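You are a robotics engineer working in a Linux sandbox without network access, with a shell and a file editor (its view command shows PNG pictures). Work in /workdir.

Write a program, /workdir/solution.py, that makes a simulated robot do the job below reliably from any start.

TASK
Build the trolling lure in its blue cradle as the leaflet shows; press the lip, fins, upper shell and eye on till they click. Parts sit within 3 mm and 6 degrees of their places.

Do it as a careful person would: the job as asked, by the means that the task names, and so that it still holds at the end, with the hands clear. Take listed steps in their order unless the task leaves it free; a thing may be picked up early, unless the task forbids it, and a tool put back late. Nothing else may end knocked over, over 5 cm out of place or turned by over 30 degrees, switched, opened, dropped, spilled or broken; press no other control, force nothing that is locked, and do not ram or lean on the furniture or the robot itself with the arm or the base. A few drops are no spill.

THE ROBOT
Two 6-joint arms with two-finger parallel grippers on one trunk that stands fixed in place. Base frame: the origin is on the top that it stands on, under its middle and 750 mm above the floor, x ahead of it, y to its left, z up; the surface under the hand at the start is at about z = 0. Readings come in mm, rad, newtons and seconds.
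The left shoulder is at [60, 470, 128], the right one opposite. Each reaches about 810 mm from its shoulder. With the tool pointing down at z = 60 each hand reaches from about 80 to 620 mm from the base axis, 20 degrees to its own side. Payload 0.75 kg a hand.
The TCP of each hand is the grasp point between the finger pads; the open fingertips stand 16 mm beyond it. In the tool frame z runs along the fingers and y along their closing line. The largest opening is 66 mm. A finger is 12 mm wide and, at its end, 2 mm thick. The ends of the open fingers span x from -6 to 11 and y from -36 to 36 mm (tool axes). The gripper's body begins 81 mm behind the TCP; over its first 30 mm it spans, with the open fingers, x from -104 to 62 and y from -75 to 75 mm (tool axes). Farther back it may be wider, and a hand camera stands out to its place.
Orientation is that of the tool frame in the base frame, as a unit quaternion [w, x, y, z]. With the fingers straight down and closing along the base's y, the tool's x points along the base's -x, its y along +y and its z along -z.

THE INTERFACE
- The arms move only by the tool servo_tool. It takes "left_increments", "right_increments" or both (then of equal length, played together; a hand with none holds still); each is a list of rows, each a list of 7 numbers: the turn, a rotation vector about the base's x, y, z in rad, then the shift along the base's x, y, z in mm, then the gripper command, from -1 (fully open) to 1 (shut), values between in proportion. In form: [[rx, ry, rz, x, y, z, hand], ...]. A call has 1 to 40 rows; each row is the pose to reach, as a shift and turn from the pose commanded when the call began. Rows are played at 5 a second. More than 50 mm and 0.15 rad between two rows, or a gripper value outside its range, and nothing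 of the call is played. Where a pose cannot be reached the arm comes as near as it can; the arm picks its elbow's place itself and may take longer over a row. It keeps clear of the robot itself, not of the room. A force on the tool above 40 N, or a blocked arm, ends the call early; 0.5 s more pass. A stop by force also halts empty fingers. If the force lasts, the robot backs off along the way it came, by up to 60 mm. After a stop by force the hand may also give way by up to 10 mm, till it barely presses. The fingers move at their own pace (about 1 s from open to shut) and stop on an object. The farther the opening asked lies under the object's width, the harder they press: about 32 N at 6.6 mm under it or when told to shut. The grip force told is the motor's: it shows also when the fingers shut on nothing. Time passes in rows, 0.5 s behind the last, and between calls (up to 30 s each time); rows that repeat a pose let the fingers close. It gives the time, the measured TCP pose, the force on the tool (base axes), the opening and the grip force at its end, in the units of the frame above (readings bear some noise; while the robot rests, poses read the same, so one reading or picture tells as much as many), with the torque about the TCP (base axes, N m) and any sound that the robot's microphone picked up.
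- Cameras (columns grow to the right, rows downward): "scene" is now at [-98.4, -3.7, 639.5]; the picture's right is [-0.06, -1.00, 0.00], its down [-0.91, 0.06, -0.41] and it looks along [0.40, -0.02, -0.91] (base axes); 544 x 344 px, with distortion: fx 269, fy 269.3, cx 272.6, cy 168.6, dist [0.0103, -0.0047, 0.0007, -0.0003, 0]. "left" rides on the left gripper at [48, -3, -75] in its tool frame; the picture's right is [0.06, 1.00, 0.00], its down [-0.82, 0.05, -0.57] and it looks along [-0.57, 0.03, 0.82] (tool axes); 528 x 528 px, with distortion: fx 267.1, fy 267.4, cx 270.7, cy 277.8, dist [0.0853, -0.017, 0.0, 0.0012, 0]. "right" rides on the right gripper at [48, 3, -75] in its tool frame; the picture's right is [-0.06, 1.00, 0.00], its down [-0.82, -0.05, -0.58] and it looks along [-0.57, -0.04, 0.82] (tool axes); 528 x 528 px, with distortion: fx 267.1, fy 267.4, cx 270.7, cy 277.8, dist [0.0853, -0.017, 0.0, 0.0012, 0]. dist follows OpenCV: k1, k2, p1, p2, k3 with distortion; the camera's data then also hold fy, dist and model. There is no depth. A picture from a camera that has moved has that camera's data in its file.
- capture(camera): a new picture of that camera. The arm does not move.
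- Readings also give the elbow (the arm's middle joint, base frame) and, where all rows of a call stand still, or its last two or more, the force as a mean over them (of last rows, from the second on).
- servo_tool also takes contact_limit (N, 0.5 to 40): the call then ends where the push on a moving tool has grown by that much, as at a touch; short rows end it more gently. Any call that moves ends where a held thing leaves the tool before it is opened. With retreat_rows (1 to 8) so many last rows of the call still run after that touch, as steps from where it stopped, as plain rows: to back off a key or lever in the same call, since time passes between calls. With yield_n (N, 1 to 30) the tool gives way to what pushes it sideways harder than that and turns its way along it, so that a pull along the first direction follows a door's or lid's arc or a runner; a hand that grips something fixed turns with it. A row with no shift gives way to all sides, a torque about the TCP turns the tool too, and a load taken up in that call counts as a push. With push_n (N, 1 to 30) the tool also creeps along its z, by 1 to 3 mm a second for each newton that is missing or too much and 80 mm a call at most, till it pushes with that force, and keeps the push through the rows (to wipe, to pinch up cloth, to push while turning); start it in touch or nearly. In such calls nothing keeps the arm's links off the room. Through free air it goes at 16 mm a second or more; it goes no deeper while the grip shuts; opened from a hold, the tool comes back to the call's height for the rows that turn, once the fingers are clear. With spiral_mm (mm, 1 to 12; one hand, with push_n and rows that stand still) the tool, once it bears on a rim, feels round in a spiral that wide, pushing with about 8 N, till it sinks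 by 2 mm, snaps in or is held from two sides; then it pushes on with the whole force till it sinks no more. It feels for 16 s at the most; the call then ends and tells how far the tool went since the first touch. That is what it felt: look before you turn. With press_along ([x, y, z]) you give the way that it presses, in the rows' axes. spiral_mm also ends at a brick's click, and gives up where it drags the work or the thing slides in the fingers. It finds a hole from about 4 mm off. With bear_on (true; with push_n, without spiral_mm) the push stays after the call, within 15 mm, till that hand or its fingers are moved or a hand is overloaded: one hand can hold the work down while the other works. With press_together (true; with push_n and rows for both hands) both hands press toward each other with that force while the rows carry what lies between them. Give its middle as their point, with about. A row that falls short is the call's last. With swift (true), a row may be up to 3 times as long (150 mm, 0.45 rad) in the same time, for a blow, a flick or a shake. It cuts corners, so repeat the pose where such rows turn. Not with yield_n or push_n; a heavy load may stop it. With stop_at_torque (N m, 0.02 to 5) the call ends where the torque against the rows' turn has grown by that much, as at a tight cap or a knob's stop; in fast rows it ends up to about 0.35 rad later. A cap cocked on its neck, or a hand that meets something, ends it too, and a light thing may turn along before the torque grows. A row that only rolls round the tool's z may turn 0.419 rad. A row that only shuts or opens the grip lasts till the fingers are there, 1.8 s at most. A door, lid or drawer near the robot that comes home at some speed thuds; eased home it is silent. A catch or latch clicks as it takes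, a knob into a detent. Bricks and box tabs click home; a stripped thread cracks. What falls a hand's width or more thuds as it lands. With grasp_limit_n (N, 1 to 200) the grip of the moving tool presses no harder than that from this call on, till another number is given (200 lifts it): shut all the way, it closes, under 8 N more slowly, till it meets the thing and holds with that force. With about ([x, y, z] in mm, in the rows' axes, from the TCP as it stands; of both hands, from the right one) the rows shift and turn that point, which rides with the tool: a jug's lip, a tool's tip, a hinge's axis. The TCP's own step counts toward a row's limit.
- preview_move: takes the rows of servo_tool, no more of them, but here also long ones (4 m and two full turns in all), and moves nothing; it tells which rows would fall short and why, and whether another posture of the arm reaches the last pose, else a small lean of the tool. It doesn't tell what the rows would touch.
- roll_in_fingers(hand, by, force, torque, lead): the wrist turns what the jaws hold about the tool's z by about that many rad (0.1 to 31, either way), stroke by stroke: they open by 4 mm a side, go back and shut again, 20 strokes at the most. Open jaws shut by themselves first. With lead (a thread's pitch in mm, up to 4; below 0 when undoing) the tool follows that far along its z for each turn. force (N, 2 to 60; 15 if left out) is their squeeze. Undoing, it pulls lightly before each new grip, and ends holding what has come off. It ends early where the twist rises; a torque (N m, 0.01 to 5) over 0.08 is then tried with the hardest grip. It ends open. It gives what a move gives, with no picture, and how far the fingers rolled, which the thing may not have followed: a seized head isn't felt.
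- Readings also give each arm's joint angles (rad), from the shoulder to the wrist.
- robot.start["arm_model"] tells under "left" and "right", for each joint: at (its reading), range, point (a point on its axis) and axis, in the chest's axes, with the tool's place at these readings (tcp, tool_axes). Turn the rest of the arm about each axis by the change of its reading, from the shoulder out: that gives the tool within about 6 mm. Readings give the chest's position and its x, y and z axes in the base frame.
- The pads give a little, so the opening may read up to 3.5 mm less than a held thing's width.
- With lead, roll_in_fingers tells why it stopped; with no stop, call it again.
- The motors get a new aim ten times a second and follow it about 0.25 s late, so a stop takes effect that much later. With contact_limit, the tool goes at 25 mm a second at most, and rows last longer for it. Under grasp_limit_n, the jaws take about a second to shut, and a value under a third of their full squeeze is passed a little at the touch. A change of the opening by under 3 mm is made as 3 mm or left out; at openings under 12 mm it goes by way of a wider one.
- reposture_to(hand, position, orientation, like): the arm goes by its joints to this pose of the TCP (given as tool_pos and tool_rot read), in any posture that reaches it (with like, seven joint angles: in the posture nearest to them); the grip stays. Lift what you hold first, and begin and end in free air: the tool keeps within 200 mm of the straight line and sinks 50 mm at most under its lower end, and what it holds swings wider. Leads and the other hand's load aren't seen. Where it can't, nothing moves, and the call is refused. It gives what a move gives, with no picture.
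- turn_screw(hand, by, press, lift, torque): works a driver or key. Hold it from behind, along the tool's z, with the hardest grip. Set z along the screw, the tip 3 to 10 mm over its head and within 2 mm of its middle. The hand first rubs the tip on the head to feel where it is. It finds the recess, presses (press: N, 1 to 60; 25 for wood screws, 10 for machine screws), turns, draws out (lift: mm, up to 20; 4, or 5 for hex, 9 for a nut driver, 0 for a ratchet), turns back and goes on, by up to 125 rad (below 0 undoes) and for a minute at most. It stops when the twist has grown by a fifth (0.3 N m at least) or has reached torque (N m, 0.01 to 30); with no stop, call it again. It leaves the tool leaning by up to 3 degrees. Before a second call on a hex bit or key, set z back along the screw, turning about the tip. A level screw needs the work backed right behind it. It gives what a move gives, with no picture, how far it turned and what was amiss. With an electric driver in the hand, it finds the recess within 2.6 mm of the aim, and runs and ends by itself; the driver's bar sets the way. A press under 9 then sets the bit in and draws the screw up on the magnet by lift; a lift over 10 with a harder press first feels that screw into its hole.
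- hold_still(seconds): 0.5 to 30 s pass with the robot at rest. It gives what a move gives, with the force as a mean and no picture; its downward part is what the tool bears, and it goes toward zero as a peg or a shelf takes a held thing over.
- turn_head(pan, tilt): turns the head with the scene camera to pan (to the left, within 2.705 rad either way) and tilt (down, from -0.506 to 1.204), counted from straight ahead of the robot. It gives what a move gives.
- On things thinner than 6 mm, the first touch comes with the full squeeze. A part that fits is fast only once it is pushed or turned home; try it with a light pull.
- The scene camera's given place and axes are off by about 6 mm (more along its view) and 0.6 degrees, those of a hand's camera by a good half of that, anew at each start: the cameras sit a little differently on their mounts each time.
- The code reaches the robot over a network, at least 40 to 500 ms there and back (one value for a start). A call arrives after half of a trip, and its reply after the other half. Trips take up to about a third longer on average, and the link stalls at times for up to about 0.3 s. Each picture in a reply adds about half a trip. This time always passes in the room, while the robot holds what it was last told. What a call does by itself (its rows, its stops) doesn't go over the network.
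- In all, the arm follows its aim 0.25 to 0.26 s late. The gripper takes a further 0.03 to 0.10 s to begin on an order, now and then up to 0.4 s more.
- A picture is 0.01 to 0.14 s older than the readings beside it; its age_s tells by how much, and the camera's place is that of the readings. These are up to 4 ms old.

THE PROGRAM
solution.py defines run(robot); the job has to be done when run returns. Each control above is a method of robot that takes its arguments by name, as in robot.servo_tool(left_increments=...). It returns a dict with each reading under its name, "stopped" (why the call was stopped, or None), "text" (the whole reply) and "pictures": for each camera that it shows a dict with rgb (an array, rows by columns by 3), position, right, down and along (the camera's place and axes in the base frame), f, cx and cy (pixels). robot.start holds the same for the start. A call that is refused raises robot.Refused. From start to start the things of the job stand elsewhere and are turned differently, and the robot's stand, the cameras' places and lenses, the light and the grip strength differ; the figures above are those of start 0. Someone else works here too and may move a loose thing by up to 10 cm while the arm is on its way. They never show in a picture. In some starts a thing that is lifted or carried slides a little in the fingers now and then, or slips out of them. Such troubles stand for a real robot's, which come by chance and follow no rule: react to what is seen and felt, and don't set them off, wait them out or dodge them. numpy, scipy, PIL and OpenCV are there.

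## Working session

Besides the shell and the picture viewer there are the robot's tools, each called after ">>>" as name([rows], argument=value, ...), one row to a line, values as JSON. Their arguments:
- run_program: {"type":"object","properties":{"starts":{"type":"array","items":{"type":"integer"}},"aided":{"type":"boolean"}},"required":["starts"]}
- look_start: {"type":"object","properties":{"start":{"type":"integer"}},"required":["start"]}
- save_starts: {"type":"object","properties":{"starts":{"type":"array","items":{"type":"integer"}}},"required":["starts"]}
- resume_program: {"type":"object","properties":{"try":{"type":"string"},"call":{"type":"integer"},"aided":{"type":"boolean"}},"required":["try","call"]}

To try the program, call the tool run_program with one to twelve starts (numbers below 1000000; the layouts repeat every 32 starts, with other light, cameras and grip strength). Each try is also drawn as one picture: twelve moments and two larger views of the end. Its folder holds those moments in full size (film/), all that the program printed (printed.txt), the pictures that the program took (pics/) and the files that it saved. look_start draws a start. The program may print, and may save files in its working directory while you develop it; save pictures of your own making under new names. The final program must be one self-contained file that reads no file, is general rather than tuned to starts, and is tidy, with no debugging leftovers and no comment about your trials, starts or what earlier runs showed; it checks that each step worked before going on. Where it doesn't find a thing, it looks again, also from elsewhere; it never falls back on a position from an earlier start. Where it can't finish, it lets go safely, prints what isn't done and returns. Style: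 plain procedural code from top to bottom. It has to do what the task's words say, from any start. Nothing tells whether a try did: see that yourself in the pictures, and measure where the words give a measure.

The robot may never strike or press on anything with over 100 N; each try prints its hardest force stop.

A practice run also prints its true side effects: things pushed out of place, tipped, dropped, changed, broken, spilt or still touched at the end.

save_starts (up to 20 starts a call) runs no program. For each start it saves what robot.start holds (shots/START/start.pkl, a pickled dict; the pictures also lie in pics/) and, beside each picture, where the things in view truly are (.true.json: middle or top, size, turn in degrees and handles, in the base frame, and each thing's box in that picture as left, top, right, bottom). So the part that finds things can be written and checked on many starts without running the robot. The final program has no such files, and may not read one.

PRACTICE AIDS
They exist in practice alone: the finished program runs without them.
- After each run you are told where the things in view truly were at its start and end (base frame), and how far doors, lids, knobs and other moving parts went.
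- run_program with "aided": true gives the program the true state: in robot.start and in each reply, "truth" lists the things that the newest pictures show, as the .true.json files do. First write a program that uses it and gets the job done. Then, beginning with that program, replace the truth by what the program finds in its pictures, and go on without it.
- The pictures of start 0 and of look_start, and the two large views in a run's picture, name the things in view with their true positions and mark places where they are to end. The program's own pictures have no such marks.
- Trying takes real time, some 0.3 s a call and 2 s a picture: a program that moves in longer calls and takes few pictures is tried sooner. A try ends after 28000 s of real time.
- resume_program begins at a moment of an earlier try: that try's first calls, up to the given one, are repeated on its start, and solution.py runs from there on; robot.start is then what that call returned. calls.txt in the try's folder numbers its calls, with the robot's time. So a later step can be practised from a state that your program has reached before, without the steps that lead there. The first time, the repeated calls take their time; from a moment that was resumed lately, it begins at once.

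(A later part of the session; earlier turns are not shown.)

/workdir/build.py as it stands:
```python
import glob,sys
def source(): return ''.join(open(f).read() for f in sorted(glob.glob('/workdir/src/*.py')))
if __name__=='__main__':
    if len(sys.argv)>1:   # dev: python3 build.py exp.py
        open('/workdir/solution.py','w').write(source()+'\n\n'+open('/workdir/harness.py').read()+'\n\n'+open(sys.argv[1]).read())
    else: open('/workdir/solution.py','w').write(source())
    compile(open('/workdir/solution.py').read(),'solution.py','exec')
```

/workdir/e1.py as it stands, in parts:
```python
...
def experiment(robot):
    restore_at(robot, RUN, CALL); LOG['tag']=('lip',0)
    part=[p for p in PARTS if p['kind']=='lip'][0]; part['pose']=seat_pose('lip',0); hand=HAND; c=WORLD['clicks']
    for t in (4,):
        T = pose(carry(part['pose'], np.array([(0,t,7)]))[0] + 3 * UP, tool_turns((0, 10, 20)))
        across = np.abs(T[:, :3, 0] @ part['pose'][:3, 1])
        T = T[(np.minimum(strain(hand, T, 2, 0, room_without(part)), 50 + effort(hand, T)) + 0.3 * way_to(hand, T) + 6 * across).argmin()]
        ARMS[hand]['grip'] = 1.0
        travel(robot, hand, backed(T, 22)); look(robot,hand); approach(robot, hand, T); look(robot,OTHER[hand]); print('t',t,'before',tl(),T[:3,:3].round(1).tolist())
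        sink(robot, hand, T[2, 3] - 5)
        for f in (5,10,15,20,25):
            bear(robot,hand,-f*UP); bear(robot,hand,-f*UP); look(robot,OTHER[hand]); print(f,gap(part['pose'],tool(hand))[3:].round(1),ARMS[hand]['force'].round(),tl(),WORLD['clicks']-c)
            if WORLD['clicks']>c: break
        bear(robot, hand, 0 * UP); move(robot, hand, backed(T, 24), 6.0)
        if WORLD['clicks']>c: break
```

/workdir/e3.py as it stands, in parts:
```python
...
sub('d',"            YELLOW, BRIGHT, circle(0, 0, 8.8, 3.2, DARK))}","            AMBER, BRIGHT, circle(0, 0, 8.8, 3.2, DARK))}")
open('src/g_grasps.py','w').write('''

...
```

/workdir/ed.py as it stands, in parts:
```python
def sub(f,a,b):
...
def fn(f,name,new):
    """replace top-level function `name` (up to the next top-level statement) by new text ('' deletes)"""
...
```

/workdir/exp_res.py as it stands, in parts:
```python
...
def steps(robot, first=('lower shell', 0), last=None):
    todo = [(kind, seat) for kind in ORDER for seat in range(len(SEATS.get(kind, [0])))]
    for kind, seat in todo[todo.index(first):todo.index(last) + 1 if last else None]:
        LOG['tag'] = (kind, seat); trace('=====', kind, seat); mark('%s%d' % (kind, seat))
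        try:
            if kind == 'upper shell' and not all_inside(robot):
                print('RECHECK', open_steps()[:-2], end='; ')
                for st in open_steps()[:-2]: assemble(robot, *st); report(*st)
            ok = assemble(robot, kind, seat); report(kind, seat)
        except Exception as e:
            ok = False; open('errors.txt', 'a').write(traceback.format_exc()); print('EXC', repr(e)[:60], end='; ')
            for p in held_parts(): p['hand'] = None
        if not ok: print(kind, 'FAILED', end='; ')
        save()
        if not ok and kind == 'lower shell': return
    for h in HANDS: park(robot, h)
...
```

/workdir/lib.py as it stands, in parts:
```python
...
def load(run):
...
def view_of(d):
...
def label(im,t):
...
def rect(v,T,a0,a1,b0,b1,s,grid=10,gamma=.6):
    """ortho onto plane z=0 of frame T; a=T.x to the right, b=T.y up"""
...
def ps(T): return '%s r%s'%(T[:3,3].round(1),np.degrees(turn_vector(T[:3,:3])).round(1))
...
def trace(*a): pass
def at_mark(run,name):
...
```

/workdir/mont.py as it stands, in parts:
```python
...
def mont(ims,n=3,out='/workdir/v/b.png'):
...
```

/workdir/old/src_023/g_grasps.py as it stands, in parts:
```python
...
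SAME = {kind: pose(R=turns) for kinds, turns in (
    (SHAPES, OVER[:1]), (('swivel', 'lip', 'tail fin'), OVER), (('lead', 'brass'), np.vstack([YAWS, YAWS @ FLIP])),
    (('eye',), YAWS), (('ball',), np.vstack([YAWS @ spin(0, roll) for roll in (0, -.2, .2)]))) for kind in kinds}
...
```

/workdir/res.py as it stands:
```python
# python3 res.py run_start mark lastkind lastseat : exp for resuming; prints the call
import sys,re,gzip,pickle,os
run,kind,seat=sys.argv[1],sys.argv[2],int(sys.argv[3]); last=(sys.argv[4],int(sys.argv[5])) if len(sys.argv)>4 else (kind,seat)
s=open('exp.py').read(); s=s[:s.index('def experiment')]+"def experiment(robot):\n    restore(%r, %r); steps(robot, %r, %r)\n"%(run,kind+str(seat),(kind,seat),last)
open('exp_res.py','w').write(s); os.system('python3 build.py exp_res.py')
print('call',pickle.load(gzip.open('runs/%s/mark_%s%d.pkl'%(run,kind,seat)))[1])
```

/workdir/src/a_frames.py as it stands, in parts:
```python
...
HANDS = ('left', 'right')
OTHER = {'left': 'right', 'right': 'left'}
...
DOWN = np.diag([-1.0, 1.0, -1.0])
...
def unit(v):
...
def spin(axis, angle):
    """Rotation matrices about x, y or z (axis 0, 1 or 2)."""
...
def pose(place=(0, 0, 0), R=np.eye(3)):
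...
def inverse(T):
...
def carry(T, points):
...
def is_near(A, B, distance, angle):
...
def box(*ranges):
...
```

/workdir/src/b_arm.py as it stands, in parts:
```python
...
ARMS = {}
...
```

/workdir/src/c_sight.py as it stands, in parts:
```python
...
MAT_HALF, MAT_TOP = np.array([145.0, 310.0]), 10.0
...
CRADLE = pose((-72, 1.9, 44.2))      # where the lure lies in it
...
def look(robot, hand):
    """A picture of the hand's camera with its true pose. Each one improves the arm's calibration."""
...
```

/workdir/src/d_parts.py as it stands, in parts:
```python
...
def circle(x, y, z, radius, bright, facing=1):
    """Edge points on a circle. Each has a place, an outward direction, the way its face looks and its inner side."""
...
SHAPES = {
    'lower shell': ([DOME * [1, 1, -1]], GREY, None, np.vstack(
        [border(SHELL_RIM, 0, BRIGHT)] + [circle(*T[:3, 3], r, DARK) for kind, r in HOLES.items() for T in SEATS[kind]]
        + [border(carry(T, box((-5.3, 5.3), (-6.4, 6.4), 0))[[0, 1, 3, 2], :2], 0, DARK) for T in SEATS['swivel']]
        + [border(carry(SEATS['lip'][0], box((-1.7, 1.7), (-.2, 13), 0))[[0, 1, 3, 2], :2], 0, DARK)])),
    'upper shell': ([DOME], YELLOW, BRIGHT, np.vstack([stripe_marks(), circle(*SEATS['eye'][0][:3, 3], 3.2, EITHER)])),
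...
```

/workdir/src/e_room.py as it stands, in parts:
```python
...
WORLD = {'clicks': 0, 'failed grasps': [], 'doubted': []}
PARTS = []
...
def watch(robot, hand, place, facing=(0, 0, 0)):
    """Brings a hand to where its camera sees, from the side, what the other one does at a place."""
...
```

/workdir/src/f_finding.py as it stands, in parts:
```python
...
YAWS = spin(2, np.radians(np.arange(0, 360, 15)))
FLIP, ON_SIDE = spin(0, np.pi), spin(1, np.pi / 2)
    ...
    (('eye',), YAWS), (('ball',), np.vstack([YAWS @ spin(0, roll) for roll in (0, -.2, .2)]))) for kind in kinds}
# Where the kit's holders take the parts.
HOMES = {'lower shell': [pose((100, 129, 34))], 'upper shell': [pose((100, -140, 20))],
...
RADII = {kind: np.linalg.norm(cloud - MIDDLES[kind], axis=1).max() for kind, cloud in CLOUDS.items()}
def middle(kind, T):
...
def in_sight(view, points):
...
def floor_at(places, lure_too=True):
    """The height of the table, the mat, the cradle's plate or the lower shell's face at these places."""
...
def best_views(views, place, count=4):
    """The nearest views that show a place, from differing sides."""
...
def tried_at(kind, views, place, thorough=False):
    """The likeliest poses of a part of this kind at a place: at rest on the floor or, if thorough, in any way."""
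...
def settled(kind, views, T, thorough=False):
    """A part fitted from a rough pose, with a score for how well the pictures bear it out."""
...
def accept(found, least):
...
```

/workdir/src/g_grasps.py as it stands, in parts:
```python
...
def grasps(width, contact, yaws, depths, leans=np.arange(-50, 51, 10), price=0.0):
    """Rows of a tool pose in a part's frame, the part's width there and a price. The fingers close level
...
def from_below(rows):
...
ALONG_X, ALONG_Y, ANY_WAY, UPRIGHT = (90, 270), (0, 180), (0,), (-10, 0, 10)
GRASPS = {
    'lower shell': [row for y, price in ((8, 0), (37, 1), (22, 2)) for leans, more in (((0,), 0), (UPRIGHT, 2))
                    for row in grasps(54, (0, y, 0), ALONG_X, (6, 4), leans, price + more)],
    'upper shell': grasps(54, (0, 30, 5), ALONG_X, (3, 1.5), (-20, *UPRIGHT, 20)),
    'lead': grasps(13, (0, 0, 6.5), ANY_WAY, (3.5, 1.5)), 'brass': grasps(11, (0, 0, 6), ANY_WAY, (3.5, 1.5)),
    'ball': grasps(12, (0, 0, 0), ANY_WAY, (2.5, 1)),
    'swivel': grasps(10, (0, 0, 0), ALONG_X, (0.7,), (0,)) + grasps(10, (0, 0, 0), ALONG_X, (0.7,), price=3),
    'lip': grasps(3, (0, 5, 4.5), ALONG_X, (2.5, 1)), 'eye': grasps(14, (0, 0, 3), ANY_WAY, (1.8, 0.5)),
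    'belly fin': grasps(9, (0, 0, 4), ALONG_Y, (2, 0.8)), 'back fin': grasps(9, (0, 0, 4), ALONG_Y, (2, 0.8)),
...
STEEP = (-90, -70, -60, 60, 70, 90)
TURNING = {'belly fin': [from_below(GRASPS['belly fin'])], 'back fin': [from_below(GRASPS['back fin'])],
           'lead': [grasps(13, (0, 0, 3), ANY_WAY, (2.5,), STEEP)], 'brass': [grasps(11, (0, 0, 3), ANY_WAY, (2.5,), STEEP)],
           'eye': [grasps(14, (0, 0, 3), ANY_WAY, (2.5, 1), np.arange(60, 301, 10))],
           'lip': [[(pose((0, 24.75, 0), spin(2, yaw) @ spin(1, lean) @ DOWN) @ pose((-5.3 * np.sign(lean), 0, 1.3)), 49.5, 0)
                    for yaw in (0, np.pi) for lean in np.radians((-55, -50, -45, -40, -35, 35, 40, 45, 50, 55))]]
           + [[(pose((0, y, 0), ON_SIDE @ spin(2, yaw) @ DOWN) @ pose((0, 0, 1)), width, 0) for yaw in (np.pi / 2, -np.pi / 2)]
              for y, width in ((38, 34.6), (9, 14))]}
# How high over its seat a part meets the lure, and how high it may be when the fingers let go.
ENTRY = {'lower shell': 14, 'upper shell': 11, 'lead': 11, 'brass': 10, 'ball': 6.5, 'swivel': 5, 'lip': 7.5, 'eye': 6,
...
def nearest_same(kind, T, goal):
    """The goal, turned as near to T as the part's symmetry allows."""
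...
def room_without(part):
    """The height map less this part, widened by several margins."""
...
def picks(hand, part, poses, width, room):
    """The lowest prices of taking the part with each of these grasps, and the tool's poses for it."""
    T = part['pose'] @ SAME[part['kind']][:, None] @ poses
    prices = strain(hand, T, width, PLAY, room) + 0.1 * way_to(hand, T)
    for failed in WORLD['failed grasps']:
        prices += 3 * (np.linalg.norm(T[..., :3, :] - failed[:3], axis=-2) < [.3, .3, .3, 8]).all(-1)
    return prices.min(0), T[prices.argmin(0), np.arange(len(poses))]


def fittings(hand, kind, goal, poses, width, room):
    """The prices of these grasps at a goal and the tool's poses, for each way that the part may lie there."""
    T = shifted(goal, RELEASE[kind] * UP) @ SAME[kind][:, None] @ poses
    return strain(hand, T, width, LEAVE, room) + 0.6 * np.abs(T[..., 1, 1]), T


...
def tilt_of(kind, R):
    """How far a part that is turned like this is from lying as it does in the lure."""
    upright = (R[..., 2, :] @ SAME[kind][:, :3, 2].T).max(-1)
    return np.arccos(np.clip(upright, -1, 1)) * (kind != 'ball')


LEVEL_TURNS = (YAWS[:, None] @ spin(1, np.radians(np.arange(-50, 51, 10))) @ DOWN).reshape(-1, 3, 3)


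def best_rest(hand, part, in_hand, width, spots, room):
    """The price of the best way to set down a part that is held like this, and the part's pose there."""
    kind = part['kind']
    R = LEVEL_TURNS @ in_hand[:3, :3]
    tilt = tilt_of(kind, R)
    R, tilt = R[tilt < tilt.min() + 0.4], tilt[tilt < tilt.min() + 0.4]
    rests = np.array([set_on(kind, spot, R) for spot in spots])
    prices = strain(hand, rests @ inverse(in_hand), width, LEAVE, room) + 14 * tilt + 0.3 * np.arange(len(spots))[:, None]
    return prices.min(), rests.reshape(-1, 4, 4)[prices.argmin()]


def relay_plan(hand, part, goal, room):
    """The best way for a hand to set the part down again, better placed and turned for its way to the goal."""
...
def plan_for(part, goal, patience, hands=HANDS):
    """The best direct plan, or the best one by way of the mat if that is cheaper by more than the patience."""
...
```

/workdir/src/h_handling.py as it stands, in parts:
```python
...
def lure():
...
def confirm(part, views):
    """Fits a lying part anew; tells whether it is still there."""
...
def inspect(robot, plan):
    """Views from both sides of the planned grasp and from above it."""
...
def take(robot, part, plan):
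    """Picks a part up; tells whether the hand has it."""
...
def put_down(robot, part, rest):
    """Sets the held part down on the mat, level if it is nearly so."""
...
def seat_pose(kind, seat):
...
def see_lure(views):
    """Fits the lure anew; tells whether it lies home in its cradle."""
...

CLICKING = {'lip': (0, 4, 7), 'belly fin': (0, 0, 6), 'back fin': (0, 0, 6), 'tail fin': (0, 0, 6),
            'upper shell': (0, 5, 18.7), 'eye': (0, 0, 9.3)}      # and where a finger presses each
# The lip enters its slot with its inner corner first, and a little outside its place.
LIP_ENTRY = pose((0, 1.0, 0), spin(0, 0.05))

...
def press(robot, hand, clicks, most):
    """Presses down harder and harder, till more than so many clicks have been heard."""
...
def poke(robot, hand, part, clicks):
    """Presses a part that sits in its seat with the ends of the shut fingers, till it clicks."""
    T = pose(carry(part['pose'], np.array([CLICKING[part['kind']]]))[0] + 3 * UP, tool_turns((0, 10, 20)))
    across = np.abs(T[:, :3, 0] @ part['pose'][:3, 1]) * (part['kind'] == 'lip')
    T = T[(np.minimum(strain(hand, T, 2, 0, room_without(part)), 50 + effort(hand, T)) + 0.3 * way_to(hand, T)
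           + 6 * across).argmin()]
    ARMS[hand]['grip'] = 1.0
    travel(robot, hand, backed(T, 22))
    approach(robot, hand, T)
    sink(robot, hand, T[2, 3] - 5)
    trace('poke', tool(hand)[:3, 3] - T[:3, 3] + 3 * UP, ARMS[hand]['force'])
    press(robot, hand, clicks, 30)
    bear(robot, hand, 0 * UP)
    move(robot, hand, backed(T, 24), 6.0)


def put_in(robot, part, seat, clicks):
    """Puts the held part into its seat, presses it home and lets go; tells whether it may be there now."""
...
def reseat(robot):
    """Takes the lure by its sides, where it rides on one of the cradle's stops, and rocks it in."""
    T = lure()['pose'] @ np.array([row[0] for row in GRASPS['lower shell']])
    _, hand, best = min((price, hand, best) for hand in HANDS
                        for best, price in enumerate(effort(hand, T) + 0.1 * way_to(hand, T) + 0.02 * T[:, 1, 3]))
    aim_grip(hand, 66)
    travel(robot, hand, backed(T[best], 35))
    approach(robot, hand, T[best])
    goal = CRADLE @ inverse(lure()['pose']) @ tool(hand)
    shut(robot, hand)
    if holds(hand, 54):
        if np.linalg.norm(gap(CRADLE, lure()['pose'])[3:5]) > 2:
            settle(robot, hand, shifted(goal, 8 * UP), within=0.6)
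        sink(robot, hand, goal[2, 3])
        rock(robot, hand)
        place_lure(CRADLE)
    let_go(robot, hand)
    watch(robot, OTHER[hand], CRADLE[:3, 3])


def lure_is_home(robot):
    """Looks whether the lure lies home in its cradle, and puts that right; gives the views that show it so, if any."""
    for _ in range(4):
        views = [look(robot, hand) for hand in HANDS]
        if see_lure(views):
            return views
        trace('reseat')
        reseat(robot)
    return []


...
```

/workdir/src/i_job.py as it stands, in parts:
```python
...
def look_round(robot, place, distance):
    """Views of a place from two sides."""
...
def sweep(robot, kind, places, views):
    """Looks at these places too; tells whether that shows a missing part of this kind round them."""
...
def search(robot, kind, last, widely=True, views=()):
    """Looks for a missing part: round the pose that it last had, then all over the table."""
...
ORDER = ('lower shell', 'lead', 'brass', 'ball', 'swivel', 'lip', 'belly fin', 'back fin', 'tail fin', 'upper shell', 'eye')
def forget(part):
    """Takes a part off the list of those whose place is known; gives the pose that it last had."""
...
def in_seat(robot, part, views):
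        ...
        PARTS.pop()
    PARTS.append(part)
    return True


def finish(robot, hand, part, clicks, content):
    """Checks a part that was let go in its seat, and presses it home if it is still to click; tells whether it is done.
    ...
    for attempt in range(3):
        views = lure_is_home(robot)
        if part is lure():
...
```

```bash
cd /workdir; cat > ta.py <<'E'
exec(open('lib.py').read())
L=load('025_start45'); ims=[]
for d in L['views']:
    if 546<d['n']<596:
        v=view_of(d); p=[p for p in [e for e in L['views'] if e['n']>=d['n'] and any(q['kind']=='lip' for q in e['parts'])][0]['parts'] if p['kind']=='lip'][0]
        T=p['pose']@pose(R=np.array([[0,0,1],[1,0,0],[0,1,0.]]))   # a = lip y, b = lip z
        s=np.sign((v['pose'][:3,3]-T[:3,3])@T[:3,2]); T=T@pose((0,0,1.5*s))
        im=rect(v,T,-6,56,-24,24,8,0,.6)
        for piece in SHAPES['lip'][0]:
            for x,y,z in piece: cv2.circle(im,(int((y+6)*8),int((24-z)*8)),2,(0,255,255),-1)
        ims.append(label(im,'%d %.0f'%(d['n'],np.degrees(np.arccos(abs(unit(v['pose'][:3,3]-T[:3,3])@T[:3,2]))))))
mont(ims[:9],3)
E
python3 ta.py
```

```text
(no output)
```

View /workdir/v/b.png

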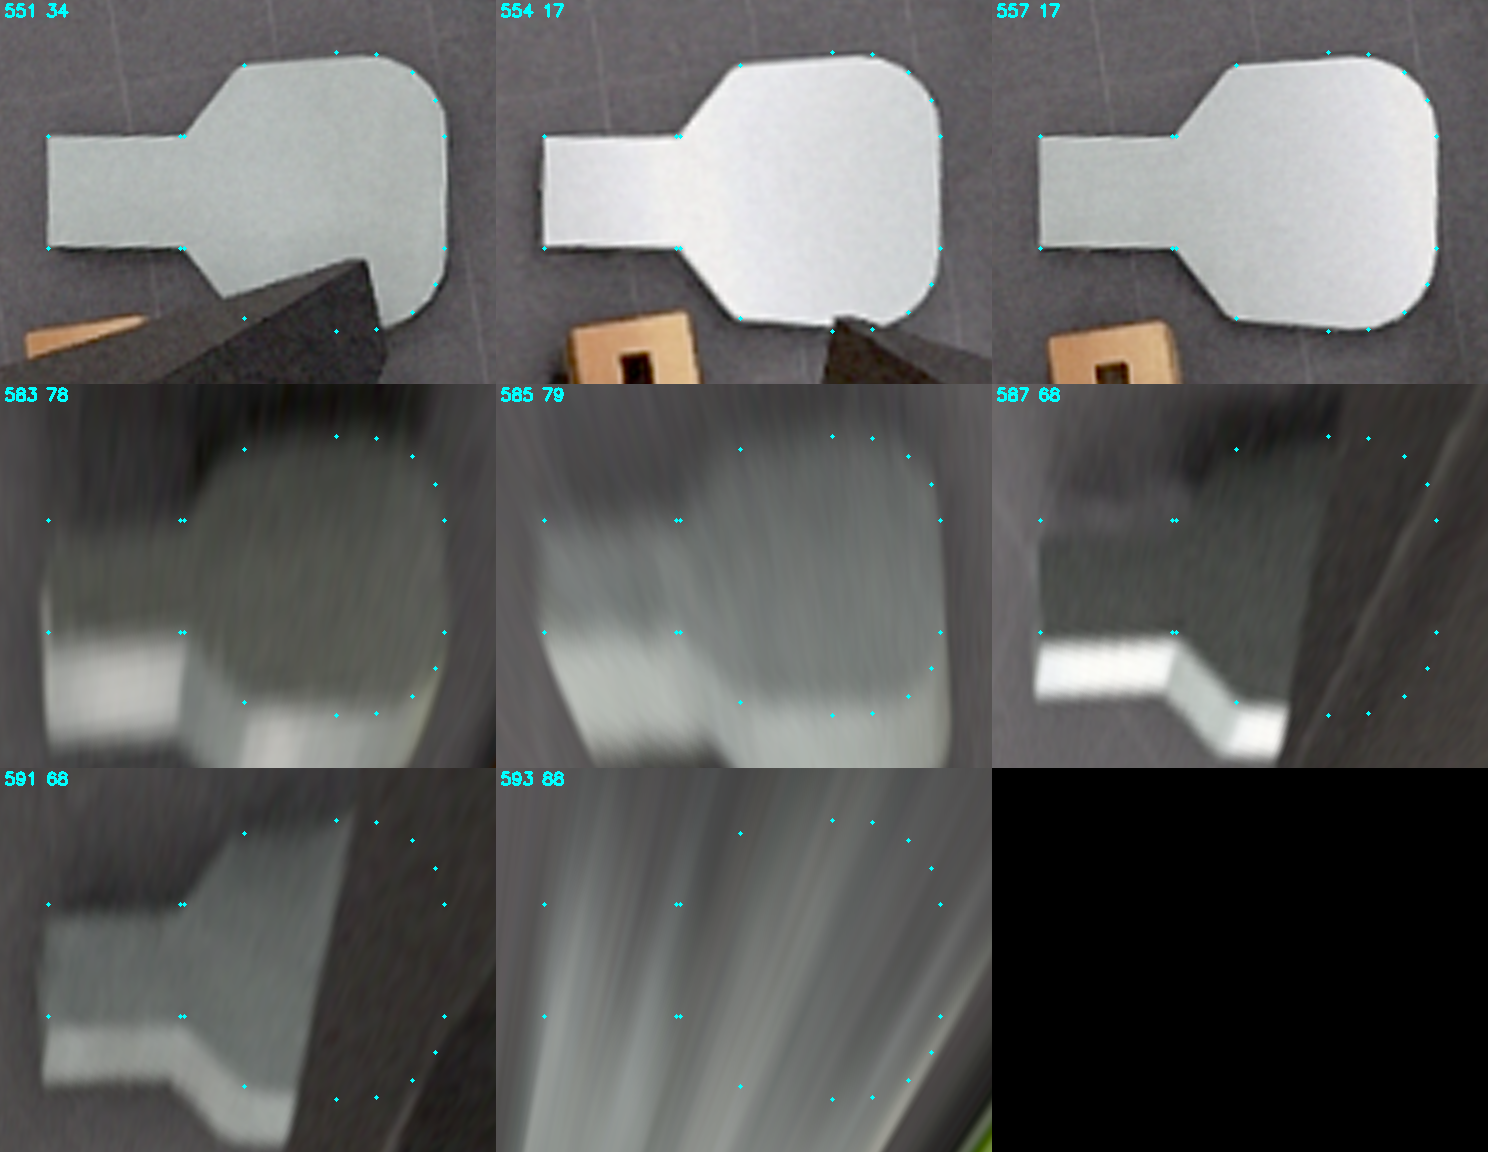

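```bash
cd /workdir; sed -i 's/for t in (4,)/for t in (8,6,10)/; s/for f in (5,10,15,20,25)/for f in (7,12,16,20)/' e1.py; (echo "RUN,CALL,HAND='024_start34',647,'left'"; cat e1.py) > e2.py; python3 build.py e2.py
```

```text
(no output)
```

>>> resume_program(try="024_start34", call=647, aided=true)

```text
start 34: the program ran to its end; ended at 1067 s after 29 calls; force stops 0; side effects: none; picture: runs/028_start34/film.png
truly, at the start (base frame, mm): lower lure shell middle [318.0, 129.0, 24.0], turned -90.0 degrees; lead ballast weight middle [86.0, 285.0, 21.0], turned -32.0 degrees; lead ballast weight middle [191.0, 165.0, 21.0], turned 180.0 degrees; brass ballast weight middle [149.0, 322.0, 10.0], turned 98.0 degrees; brass ballast weight middle [131.0, 280.0, 20.0], turned -166.0 degrees; rattle ball middle [266.0, 328.0, 6.0], turned -143.0 degrees; rattle ball middle [268.0, 201.0, 16.0], turned -90.0 degrees; rattle ball middle [212.0, 100.0, 16.0], turned 168.0 degrees; hook swivel middle [240.0, 88.0, 23.0], turned -90.0 degrees; hook swivel middle [240.0, 26.0, 23.0], turned -90.0 degrees; hook swivel middle [240.0, -36.0, 23.0], turned -90.0 degrees; diving lip middle [246.0, -133.0, 31.0], turned -130.0 degrees; tail fin middle [53.0, -229.0, 9.0], turned -10.0 degrees; back fin middle [195.0, -262.0, 24.0], turned -173.0 degrees; belly fin middle [170.0, -158.0, 14.0], turned -79.0 degrees; upper lure shell middle [318.0, -140.0, 30.0], turned -90.0 degrees
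truly, at the end (base frame, mm): lower lure shell middle [146.0, 1.0, 35.0], turned -90.0 degrees; lead ballast weight middle [136.0, 17.0, 44.0], turned 90.0 degrees; lead ballast weight middle [136.0, 42.0, 44.0], turned 162.0 degrees; brass ballast weight middle [137.0, -7.0, 44.0], turned 79.0 degrees; rattle ball middle [156.0, 9.0, 44.0], turned 98.0 degrees; rattle ball middle [156.0, 36.0, 44.0], turned -90.0 degrees; rattle ball middle [156.0, 62.0, 44.0], turned 107.0 degrees; hook swivel middle [123.0, 66.0, 43.0], turned -180.0 degrees; hook swivel middle [148.0, 103.0, 44.0], turned 90.0 degrees; hook swivel middle [129.0, -50.0, 44.0], turned 180.0 degrees; diving lip middle [121.0, 103.0, 44.0], turned -90.0 degrees; tail fin middle [53.0, -229.0, 9.0], turned -10.0 degrees; back fin middle [195.0, -262.0, 24.0], turned -173.0 degrees; belly fin middle [170.0, -158.0, 14.0], turned -79.0 degrees; upper lure shell middle [318.0, -140.0, 30.0], turned -90.0 degrees; lure eye middle [263.0, -290.0, 17.0], turned -124.0 degrees
t 8 before (array([-25., 103.,  10.]), -90.0, 6, 0) [[-0.7, -0.7, -0.1], [-0.7, 0.7, -0.2], [0.2, -0.0, -1.0]]
7 [-0.7  5.2  7.5] [2. 2. 6.] (array([-25., 102.,  11.]), -91.0, 7, 1) 0
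12 [-0.9  5.2  7.4] [ 2.  1. 14.] (array([-25., 102.,  11.]), -91.0, 7, 1) 0
16 [-0.8  5.4  7.3] [ 2. -0. 14.] (array([-25., 102.,  11.]), -91.0, 6, 1) 0
20 [-0.1  6.2  6.4] [ 2. -1. 25.] (array([-25., 102.,   8.]), -90.0, 1, 1) 1
calls 676 pics 6 sim t 1067 real 59 cpu 2
```

```bash
cd /workdir
cat > p1.py <<'E'
exec(open('ed.py').read())
sub('f',"""# Where the kit's holders""","""# These look the same either way up, but click only one way up, which has to be found by trying.
KEYED = ('lip', 'tail fin')
WAYS = {kind: turns[:1] if kind in KEYED else turns for kind, turns in SAME.items()}
# Where the kit's holders""")
sub('f',"""            PARTS.append(part)


def find_parts""","""            if part['kind'] in KEYED and part['pose'][2, 2] < 0:
                part['pose'] = part['pose'] @ pose(R=OVER[1])
            PARTS.append(part)


def find_parts""")
sub('g',"grasps(3, (0, 5, 4.5), ALONG_X, (2.5, 1))","grasps(3, (0, 7.5, 4.5), ALONG_X, (2.5, 1))")
s=open('src/g_grasps.py').read()
a=s.index("TURNING = {"); b=s.index("# How high over its seat")
s=s[:a]+"""TURNING = {kind: [from_below(GRASPS[kind])] for kind in ('lip', 'belly fin', 'back fin', 'tail fin')}
TURNING.update(lead=[grasps(13, (0, 0, 3), ANY_WAY, (2.5,), STEEP)], brass=[grasps(11, (0, 0, 3), ANY_WAY, (2.5,), STEEP)],
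               eye=[grasps(14, (0, 0, 3), ANY_WAY, (2.5, 1), np.arange(60, 301, 10))])
TURNING['lip'].append([(pose((0, 24.75, 0), spin(2, yaw) @ spin(1, lean) @ DOWN) @ pose((-5.3 * np.sign(lean), 0, 1.3)), 49.5, 0)
                       for yaw in (0, np.pi) for lean in np.radians(np.outer((-1, 1), np.arange(35, 56, 5))).ravel()])
TURNING['lip'] += [[(pose((0, y, 0), face @ ON_SIDE @ spin(2, yaw) @ DOWN) @ pose((0, 0, 1)), width, 0)
                    for face in OVER for yaw in (np.pi / 2, -np.pi / 2)] for y, width in ((38, 34.6), (9, 14))]
"""+s[b:]
open('src/g_grasps.py','w').write(s)
sub('g',"T = part['pose'] @ SAME[part['kind']][:, None] @ poses","T = part['pose'] @ WAYS[part['kind']][:, None] @ poses")
sub('g',"@ SAME[kind][:, None] @ poses","@ WAYS[kind][:, None] @ poses")
sub('g',"(R[..., 2, :] @ SAME[kind][:, :3, 2].T)","(R[..., 2, :] @ WAYS[kind][:, :3, 2].T)")
sub('g',"""@ DOWN).reshape(-1, 3, 3)


def best_rest""","""@ DOWN).reshape(-1, 3, 3)
TOPPLING = np.vstack([YAWS @ spin(1, np.pi + lean) for lean in (-0.55, 0.55)])      # an upside-down lip is tipped over first


def best_rest""")
sub('g',"    R = LEVEL_TURNS @ in_hand[:3, :3]\n","    R = TOPPLING if kind == 'lip' and in_hand[2, 2] > 0.5 else LEVEL_TURNS @ in_hand[:3, :3]\n")
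sub('h',"'lip': (0, 4, 7)","'lip': (0, 8.5, 7)")
sub('h',"spin(0, 0.05))","spin(0, 0.03))")
sub('h',"    press(robot, hand, clicks, 30)\n","    press(robot, hand, clicks, 24 if part['kind'] == 'lip' else 30)\n")
fn('h','lure_is_home','''def lure_is_home(robot, watcher=None):
    """Looks whether the lure lies home in its cradle, and puts that right; gives the views that show it so, if any.

    A watcher is sent for if neither hand sees both ends."""
    ends = carry(CRADLE, box(0, (-80, 80), 0))
    for _ in range(4):
        views = [look(robot, hand) for hand in HANDS]
        if watcher and not any(in_sight(view, ends).all() for view in views) and watch(robot, watcher, CRADLE[:3, 3]):
            views.append(look(robot, watcher))
        if see_lure(views):
            return views
        trace('reseat')
        watcher = reseat(robot)
    return []
''')
sub('h','''rides on one of the cradle's stops, and rocks it in."""''','''rides on one of the cradle's stops, and rocks it in; gives the idle hand."""''')
sub('h',"    watch(robot, OTHER[hand], CRADLE[:3, 3])\n\n","    return OTHER[hand]\n\n")
sub('i',"views = lure_is_home(robot)","views = lure_is_home(robot, OTHER[hand] if part is lure() or part['kind'] in CLICKING else None)")
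fn('i','search','''def search(robot, kind, last, widely=True, views=(), least=1.0):
    """Looks for a missing part: round the pose that it last had, then all over the table."""
    before, views, rounds = len(PARTS), list(views), []
    if last is not None:
        place = np.array([*middle(kind, last)[:2], floor_at(middle(kind, last)) + 6])
        views += look_round(robot, place, 150 + RADII[kind])
        near = best_views(views, place)
        accept([settled(kind, near, T, True) for T in [last] + tried_at(kind, near, place, True)], 1.4)
        rounds = [place[None], place + box((-60, 60), (-60, 60), 0)]
    rounds += [box(np.arange(-150, 130, 90), np.arange(0, 400, 95) * side, MAT_TOP) for side in (1, -1) if widely]
    if len(PARTS) == before and not any(sweep(robot, kind, places, views) for places in rounds) and least < 1:
        find_parts(views, wanted=[kind], least=least)
    if len(PARTS) > before and kind in KEYED and last is not None:
        PARTS[-1]['pose'] = nearest_same(kind, last, PARTS[-1]['pose'])
    return len(PARTS) > before
''')
fn('i','assemble','''def loose(kind):
    return [part for part in PARTS if part['kind'] == kind and part['seat'] is None]


def assemble(robot, kind, seat):
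    """One step of the leaflet; tells whether it worked."""
    last, patience, misses, has_toppled, clicks = None, 9, 0, False, WORLD['clicks']
    if kind in ORDER[-2:]:
        clicks = sum(part['kind'] in CLICKING and part['seat'] is not None for part in PARTS)
    for _ in range(24):
        if not loose(kind) and not search(robot, kind, last, least=0.7):
            return False
        goal, views = seat_pose(kind, seat), []
        plan, part = min(((plan_for(part, goal, patience), part) for part in loose(kind)), key=lambda pair: pair[0]['price'])
        has_toppled |= tilt_of(kind, part['pose'][:3, :3]) > 1
        trace('plan', plan['hand'], part, plan['rest'] is not None, plan['price'])
        if np.isfinite(plan['price']):
            views, planned = inspect(robot, plan), part['pose']
        if views and confirm(part, views):
            again, views = plan_for(part, goal, patience, [plan['hand']]), []
            if not np.isfinite(again['price']) and not is_near(planned, part['pose'], 3, 0.1):
                continue
            plan = again if np.isfinite(again['price']) else dict(plan, tool=part['pose'] @ inverse(planned) @ plan['tool'])
            if take(robot, part, plan):
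                if plan['rest'] is not None:
                    put_down(robot, part, plan['rest'])
                    patience += 6
                elif put_in(robot, part, seat, clicks):
                    if finish(robot, plan['hand'], part, clicks, misses > (1 if kind in ('belly fin', 'back fin') else 3)):
                        return True
                    part['seat'], misses = None, misses + 1
                    for other in loose(kind) if kind in KEYED and (has_toppled or misses % 2 == 0) else []:
                        other['pose'], patience = other['pose'] @ pose(R=OVER[1]), 9
                    continue
        last = forget(part)
        search(robot, kind, last, False, views)
    return False
''')
E
python3 p1.py; cat ed.py; cat > ta.py <<'E'
exec(open('lib.py').read())
def show(part):
    p=plan_for(part,seat_pose(part['kind'],0),9); print(p['hand'],p['price'],p.get('width'),'tool' in p and (ps(p['tool']),p['tool'][:3,2],p['rest'] is not None and (ps(p['rest']),tilt_of(part['kind'],p['rest'][:3,:3]))))
at_mark('024_start45','lip0'); part=[p for p in PARTS if p['kind']=='lip'][0]; print(ps(part['pose'])); show(part)
part['pose']=part['pose']@pose(R=OVER[1]); show(part)
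part['pose']=seat_pose('lip',0)@pose(R=OVER[1]); show(part)
part=[p for p in PARTS if p['kind']=='tail fin'][0]; show(part); part['pose']=seat_pose('tail fin',0)@pose(R=OVER[1]); show(part)
E
python3 ta.py
```

```text
def sub(f,a,b):
    f='/workdir/'+(f if '.' in f else __import__('glob').glob('/workdir/src/%s_*.py'%f)[0][9:]); s=open(f).read(); assert s.count(a)==1,(f,s.count(a),a); open(f,'w').write(s.replace(a,b))
def fn(f,name,new):
    """replace top-level function `name` (up to the next top-level statement) by new text ('' deletes)"""
    import re
    f='/workdir/'+(f if '.' in f else __import__('glob').glob('/workdir/src/%s_*.py'%f)[0][9:]); s=open(f).read()
    m=re.search(r'^def %s\(.*?(?=^\S|\Z)'%name,s,re.S|re.M) if False else None
    a=s.index('def %s('%name); assert a==0 or s[a-1]=='\n'; m=re.compile(r'^\S',re.M).search(s,s.index('\n',a)+1); b=m.start() if m else len(s)
    open(f,'w').write(s[:a]+(new.strip('\n')+('\n\n\n' if m else '\n') if new else '')+s[b:])
[ 34.7 -83.1  11.6] r[-75.7  65.1  75.8]
right 15.908734350346796 49.5 ('[ 11.  -91.7  14. ] r[ 94.8 110.8 -34.8]', array([ 0.1 , -0.64, -0.76]), ('[  6.  -90.8  27.9] r[ 0. 10. -0.]', np.float64(0.17453292519943317)))
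right 13.385635265672466 49.5 ('[  9.5 -81.8  13.6] r[ -98.  -114.2  -30.6]', array([-0.09,  0.57, -0.82]), ('[65.6 35.4 28. ] r[  -6.5   -1.8 -149.9]', np.float64(0.08726646259971634)))
left 47.43353869204773 3 ('[-85.3  90.2  45.9] r[ 68.  145.3 -11.2]', array([ 0.24, -0.26, -0.94]), ('[ 82.4 120.6  26.1] r[-38.6 144.1  10.9]', np.float64(2.5915926535897933)))
right 0.20034591581704125 9 ('[-105.1 -237.4   26.1] r[ 127.4 -127.1    0.2]', array([ 0., -0., -1.]), False)
right 37.02590092757207 9 ('[-72.1 -96.   47.5] r[ 110.5 -111.2   30.8]', array([ 0.02, -0.5 , -0.87]), ('[   1.  -194.    49.8] r[76.6 76.6 64.3]', np.float64(1.7453292519943298)))
```

```bash
cd /workdir; python3 res.py 024_start45 lip 0; sed -i "s/; steps(robot/; p=loose('lip')[0]; p['pose']=p['pose']@pose(R=OVER[1]); steps(robot/" exp_res.py; tail -1 exp_res.py; python3 build.py exp_res.py
```

```text
call 546
    restore('024_start45', 'lip0'); p=loose('lip')[0]; p['pose']=p['pose']@pose(R=OVER[1]); steps(robot, ('lip', 0), ('lip', 0))
```

>>> resume_program(try="024_start45", call=546, aided=true)

```text
start 45: the program ran to its end; ended at 2701 s after 911 calls; force stops 0; side effects: none; picture: runs/029_start45/film.png
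truly, at the start (base frame, mm): lower lure shell middle [368.0, 129.0, 24.0], turned -90.0 degrees; lead ballast weight middle [314.0, 237.0, 21.0], turned -151.0 degrees; lead ballast weight middle [270.0, 250.0, 21.0], turned 74.0 degrees; brass ballast weight middle [272.0, 307.0, 20.0], turned -163.0 degrees; brass ballast weight middle [210.0, 319.0, 10.0], turned 164.0 degrees; rattle ball middle [275.0, 131.0, 16.0], turned -91.0 degrees; rattle ball middle [259.0, 44.0, 16.0], turned -151.0 degrees; hook swivel middle [290.0, 88.0, 23.0], turned -90.0 degrees; hook swivel middle [290.0, 26.0, 23.0], turned -90.0 degrees; hook swivel middle [290.0, -36.0, 23.0], turned -90.0 degrees; diving lip middle [278.0, -87.0, 12.0], turned 9.0 degrees; tail fin middle [163.0, -257.0, 24.0], turned -90.0 degrees; back fin middle [238.0, -261.0, 24.0], turned -90.0 degrees; belly fin middle [175.0, -176.0, 14.0], turned -66.0 degrees; upper lure shell middle [368.0, -140.0, 30.0], turned -90.0 degrees; lure eye middle [267.0, -349.0, 7.0], turned -123.0 degrees
truly, at the end (base frame, mm): lower lure shell middle [197.0, 1.0, 34.0], turned -90.0 degrees; lead ballast weight middle [187.0, 42.0, 44.0], turned 180.0 degrees; lead ballast weight middle [186.0, 18.0, 44.0], turned 45.0 degrees; brass ballast weight middle [188.0, -6.0, 44.0], turned 152.0 degrees; rattle ball middle [207.0, 36.0, 44.0], turned -63.0 degrees; rattle ball middle [207.0, 62.0, 44.0], turned 145.0 degrees; hook swivel middle [174.0, 66.0, 44.0], turned 179.0 degrees; hook swivel middle [198.0, 103.0, 44.0], turned 90.0 degrees; hook swivel middle [180.0, -51.0, 44.0], turned -179.0 degrees; diving lip middle [172.0, 103.0, 44.0], turned -89.0 degrees; tail fin middle [164.0, -257.0, 24.0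], turned -90.0 degrees; back fin middle [239.0, -261.0, 24.0], turned -90.0 degrees; belly fin middle [176.0, -176.0, 14.0], turned -66.0 degrees; upper lure shell middle [369.0, -140.0, 30.0], turned -90.0 degrees; lure eye middle [267.0, -349.0, 7.0], turned -123.0 degrees; paint box middle [349.0, -690.0, 8.0], turned -175.0 degrees
calls 1457 pics 131 sim t 2701 real 1520 cpu 71
```

```bash
cd /workdir; python3 sm.py 029 . ; cat runs/029*/errors.txt
```

```text
45 546 lip 0: Rr13. w48.8@565 {down [-3.3 2. -0.9] r[-0.6 -0.2 0.2] [-1.57 -} L1.6 w1.8@599 mm h1.2 p24 s.43 POKE-0.4 p24 s.63 POKE-0.2 p24 {reseat } s.00 s.64 {unclicked } Lr47. w1.8@725 {down [-1.4 3. -1.5] r[-0.1 -0.3 -0.7] [-0.68 } Lr20. w48.8@765 {down [1.9 1.5 1.2] r[-0.1 0.5 -0.2] [-5.05 2.} Lr26. w49.3@809 {down [ 0. -1.1 0.1] r[-0.5 0.6 0. ] [-4.8 4.9} Lr31. w48.8@848 {down [-1.3 -0.1 -0.9] r[-1. -0.2 0. ] [1.68 0} Lr37. w48.8@886 {down [-1.2 1. -0.3] r[-0.6 0.2 -0.2] [0.38 1.} Lr43. w48.8@922 {down [ 0.7 -1.5 -0.5] r[-1. 0.2 -0.2] [1.68 1} Lr49. w48.8@959 {down [-1.5 -0.7 -0. ] r[-1. 0.4 0.1] [-0.43 1} Lr55. w48.8@994 {down [-4.6 1.4 -0.4] r[-0.4 0.4 0.2] [-4.26 3} Lr62. w48.8@1032 {down [-0.8 0.3 -0.7] r[-0.9 -0.2 -0.4] [0.19 } Lr67. w48.8@1067 {down [ 0.1 0.3 -0.8] r[-1.1 0.7 0.2] [ 3.41 -} Lr73. w48.8@1106 <stoppedinrow7(> {down [-22.8 15.5 38.7] r[ 46.2 -28.1 -6.6] [-} Lr96. w48.8@1131 {down [-0.6 0.9 -0.2] r[-0.7 0.6 -0.2] [ 1.71 } Lr85. w48.8@1170 {down [-0.3 -0.1 -0.7] r[-0.5 0. -0.2] [ 2.31 } Lr91. w48.8@1209 {down [-0.7 0.7 -0.5] r[-0.8 0.1 0. ] [1.68 0.} Lr97. w48.8@1247 {down [-2. 0.9 -0.1] r[-0.5 0.3 0.1] [-4.95 2.} Lr103 w48.8@1283 {down [-0.7 0.7 0.1] r[-0.5 0.4 0. ] [ 1.7 -0.} Lr109 w48.8@1321 {down [-1.9 0.7 -0.5] r[-1. 0.1 0.1] [1.18 0.8} Lr115 w48.8@1359 <stoppedinrow5(> {down [-11.9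 -9.3 59.5] r[ 55.3 -57.5 -3.3] [-} Lr121 w48.8@1395 {down [-1.6 0.1 9.5] r[-0.3 0.7 0.3] [-5.06 3.} L1.2 w1.8@1420 mmm h6.7 <stoppedinrow3(> f-0.0 T-96,103,44,-89,0cat: 'runs/029*/errors.txt': No such file or directory
```

```bash
cd /workdir; grep -E ' (plan|reply|at) ' runs/029_start45/trace.txt | cut -c1-130 | head -24; cat > ta.py <<'E'
exec(open('lib.py').read())
L=load('029_start45'); last=None
for d in L['views']:
    t=[t for t in d['truth'] if t['name']=='diving lip']; p=[p for p in d['parts'] if p['kind']=='lip']
    if t and p and not p[0]['hand'] and 690<d['n']<1000:
        row=(tuple(t[0]['centre']),t[0]['yaw'],t[0]['tilt'])
        if row!=last: print(d['n'],row,middle('lip',p[0]['pose']).round(),p[0]['pose'][2,:3])
        last=row
E
python3 ta.py; python3 hv.py 390 45 029.45:760:2 029.45:800:3 029.45:842:3
```

```text
546 plan right lip@[ 10.2 -86.9 11.6] s0.79 True 13.39
562 at right [ 0.4 0.3 -0.2] r[-0.1 0.4 -0.4] lean 34 13.14
583 plan left lip@[75.3 14.9 25.8] s0.90 False 1.62
597 at left [ 0.1 -0.2 -0.8] r[0.8 0.1 0. ] lean 8 1.52
707 plan left lip@[-96.8 103.5 43.6] s0.90 True 47.95
723 at left [-0.2 0. -0.5] r[-0.5 0.6 0.5] lean 6 46.83
738 plan left lip@[ 69.3 141.4 11.7] s0.87 True 20.67
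761 at left [-0.1 0.6 -0.4] r[ 0. -0.2 -0.3] lean 39 20.49
783 plan left lip@[ 70.6 114.9 11.8] s0.83 True 26.86
806 at left [ 0.1 -0. -0.1] r[-0.5 -0.4 0.6] lean 34 26.75
826 plan left lip@[ 60.5 131.2 11.7] s0.84 True 31.90
845 at left [-0.3 -0.1 -0.7] r[ 0.4 -0.4 0.8] lean 39 31.79
866 plan left lip@[ 57. 130.8 11.7] s0.83 True 37.90
883 at left [ 0.4 -0.3 0.2] r[-0.1 0.1 -0.2] lean 39 37.79
903 plan left lip@[ 57.2 133. 11.7] s0.84 True 43.90
919 at left [ 0.4 -0.4 0.3] r[ 0.6 -0.4 0.7] lean 39 43.79
940 plan left lip@[ 58.9 129.3 11.7] s0.84 True 49.90
957 at left [ 0.1 -0. 0.3] r[ 1. -0.6 0.8] lean 39 49.79
976 plan left lip@[ 56.4 129.4 11.7] s0.84 True 55.90
992 at left [0.3 0.4 0.3] r[0.2 0.1 0.2] lean 39 55.79
1012 plan left lip@[ 53.7 131.7 11.7] s0.83 True 62.85
1029 at left [-0. 0.2 0.1] r[ 0.1 -0.3 0.6] lean 39 61.79
1049 plan left lip@[ 57.5 130.9 11.7] s0.83 True 67.90
1064 at left [-0.1 -0.4 0.4] r[-0.3 -0. -0. ] lean 39 67.79
700 ((170.0, 104.0, 42.0), -7.0, 174) [-97. 104.  44.] [0. 0. 1.]
741 ((337.0, 141.0, 12.0), -65.0, 90) [ 69. 141.  12.] [-1.  0.  0.]
785 ((338.0, 115.0, 12.0), 144.0, 90) [ 71. 115.  12.] [-1.    0.01 -0.  ]
828 ((328.0, 131.0, 12.0), 131.0, 90) [ 60. 131.  12.] [-1.    0.01 -0.  ]
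868 ((325.0, 131.0, 12.0), 131.0, 90) [ 57. 131.  12.] [-1.  0. -0.]
905 ((325.0, 133.0, 12.0), 129.0, 90) [ 57. 133.  12.] [-1.  0. -0.]
942 ((327.0, 129.0, 12.0), 131.0, 90) [ 59. 129.  12.] [-1.  0. -0.]
978 ((324.0, 130.0, 12.0), 132.0, 90) [ 56. 129.  12.] [-1.    0.01 -0.  ]
```

View /workdir/v/b.png

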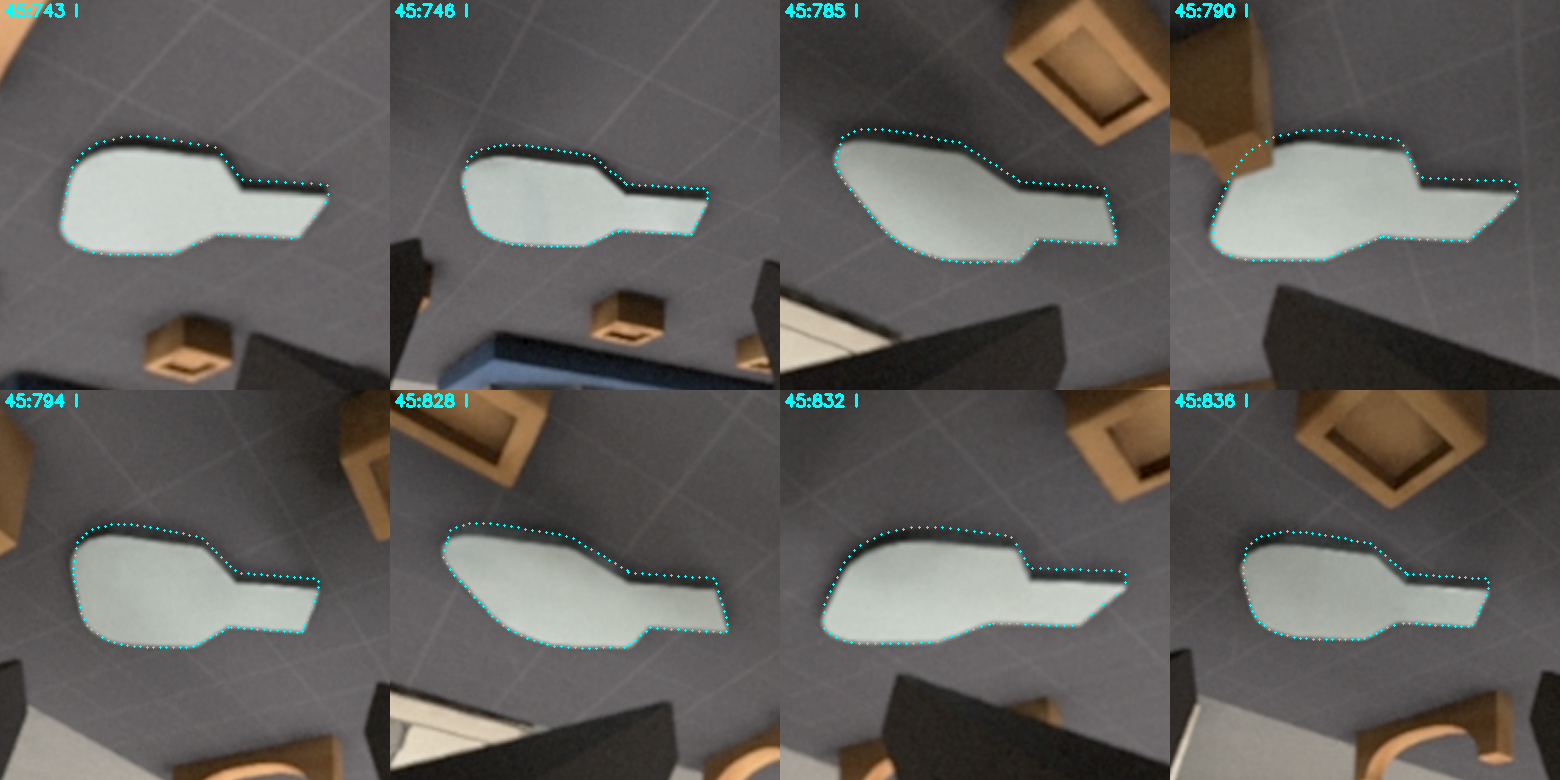

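```bash
cd /workdir; cat > ta.py <<'E'
exec(open('lib.py').read())
L=load('029_start45')
for n in (746,794,836,1385):
    d=[d for d in L['views'] if d['n']<=n][-1]; PARTS[:]=d['parts']; part=loose('lip')[0]
    for h in HANDS: ARMS[h]['q']=d['qs'][h]
    room=room_without(part)
    for h in HANDS:
        p=relay_plan(h,part,seat_pose('lip',0),room); print(n,h,round(p['price'],1),p.get('width'),'tool' in p and (p['tool'][:3,2],p['rest'][:3,3],p['rest'][2,:3],(p['rest']@inverse(part['pose'])@p['tool'])[:3,2]))
E
python3 ta.py; grep -E ' (reply|down) ' runs/029_start45/trace.txt | cut -c1-170 | tail -12
```

```text
746 left 5.5 49.5 (array([-0.58, -0.28, -0.77]), array([ 56.57, 138.38,  27.9 ]), array([-0.17,  0.  ,  0.98]), array([-0.32, -0.56, -0.77]))
746 right inf None False
794 left 5.8 49.5 (array([ 0.34,  0.46, -0.82]), array([ 52.5, 159.5,  27.7]), array([-0.26, -0.  ,  0.97]), array([-0.45, -0.45, -0.77]))
794 right 7.1 49.5 (array([ 0.34,  0.46, -0.82]), array([102.75, 126.  ,  27.7 ]), array([-0.26, -0.  ,  0.97]), array([ 0.  ,  0.64, -0.77]))
836 left 4.8 49.5 (array([ 0.5 ,  0.41, -0.76]), array([ 52.5, 159.5,  27.9]), array([-0.17, -0.  ,  0.98]), array([-0.45, -0.45, -0.77]))
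836 right 6.3 49.5 (array([ 0.5 ,  0.41, -0.76]), array([102.75, 126.  ,  27.9 ]), array([-0.17, -0.  ,  0.98]), array([ 0.  ,  0.64, -0.77]))
1385 left 4.8 49.5 (array([ 0.51,  0.4 , -0.77]), array([ 52.5, 159.5,  27.9]), array([-0.17,  0.  ,  0.98]), array([-0.45, -0.45, -0.77]))
1385 right 6.2 49.5 (array([ 0.51,  0.4 , -0.77]), array([102.75, 126.  ,  27.9 ]), array([-0.17,  0.  ,  0.98]), array([-0.  ,  0.64, -0.77]))
1108 reply stopped in row 7 (left hand): the held thing left the tool; the commanded p
1108 down [-22.8 15.5 38.7] r[ 46.2 -28.1 -6.6] [-1.6 0.17 0. ]
1139 down [-0.6 0.9 -0.2] r[-0.7 0.6 -0.2] [ 1.71 -0.27 6.9 ]
1178 down [-0.3 -0.1 -0.7] r[-0.5 0. -0.2] [ 2.31 -0.66 4.2 ]
1218 down [-0.7 0.7 -0.5] r[-0.8 0.1 0. ] [1.68 0.83 5.6 ]
1255 down [-2. 0.9 -0.1] r[-0.5 0.3 0.1] [-4.95 2.71 6. ]
1290 down [-0.7 0.7 0.1] r[-0.5 0.4 0. ] [ 1.7 -0.07 6. ]
1329 down [-1.9 0.7 -0.5] r[-1. 0.1 0.1] [1.18 0.82 8.1 ]
1360 reply stopped in row 5 (left hand): the held thing left the tool; the commanded p
1360 down [-11.9 -9.3 59.5] r[ 55.3 -57.5 -3.3] [-0.88 -1.12 -2.2 ]
1399 down [-1.6 0.1 9.5] r[-0.3 0.7 0.3] [-5.06 3.1 4.5 ]
1449 reply stopped in row 3 (left hand): it sank and bears again, or is held from two [1.3, 0.3, -7.0] snap
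```

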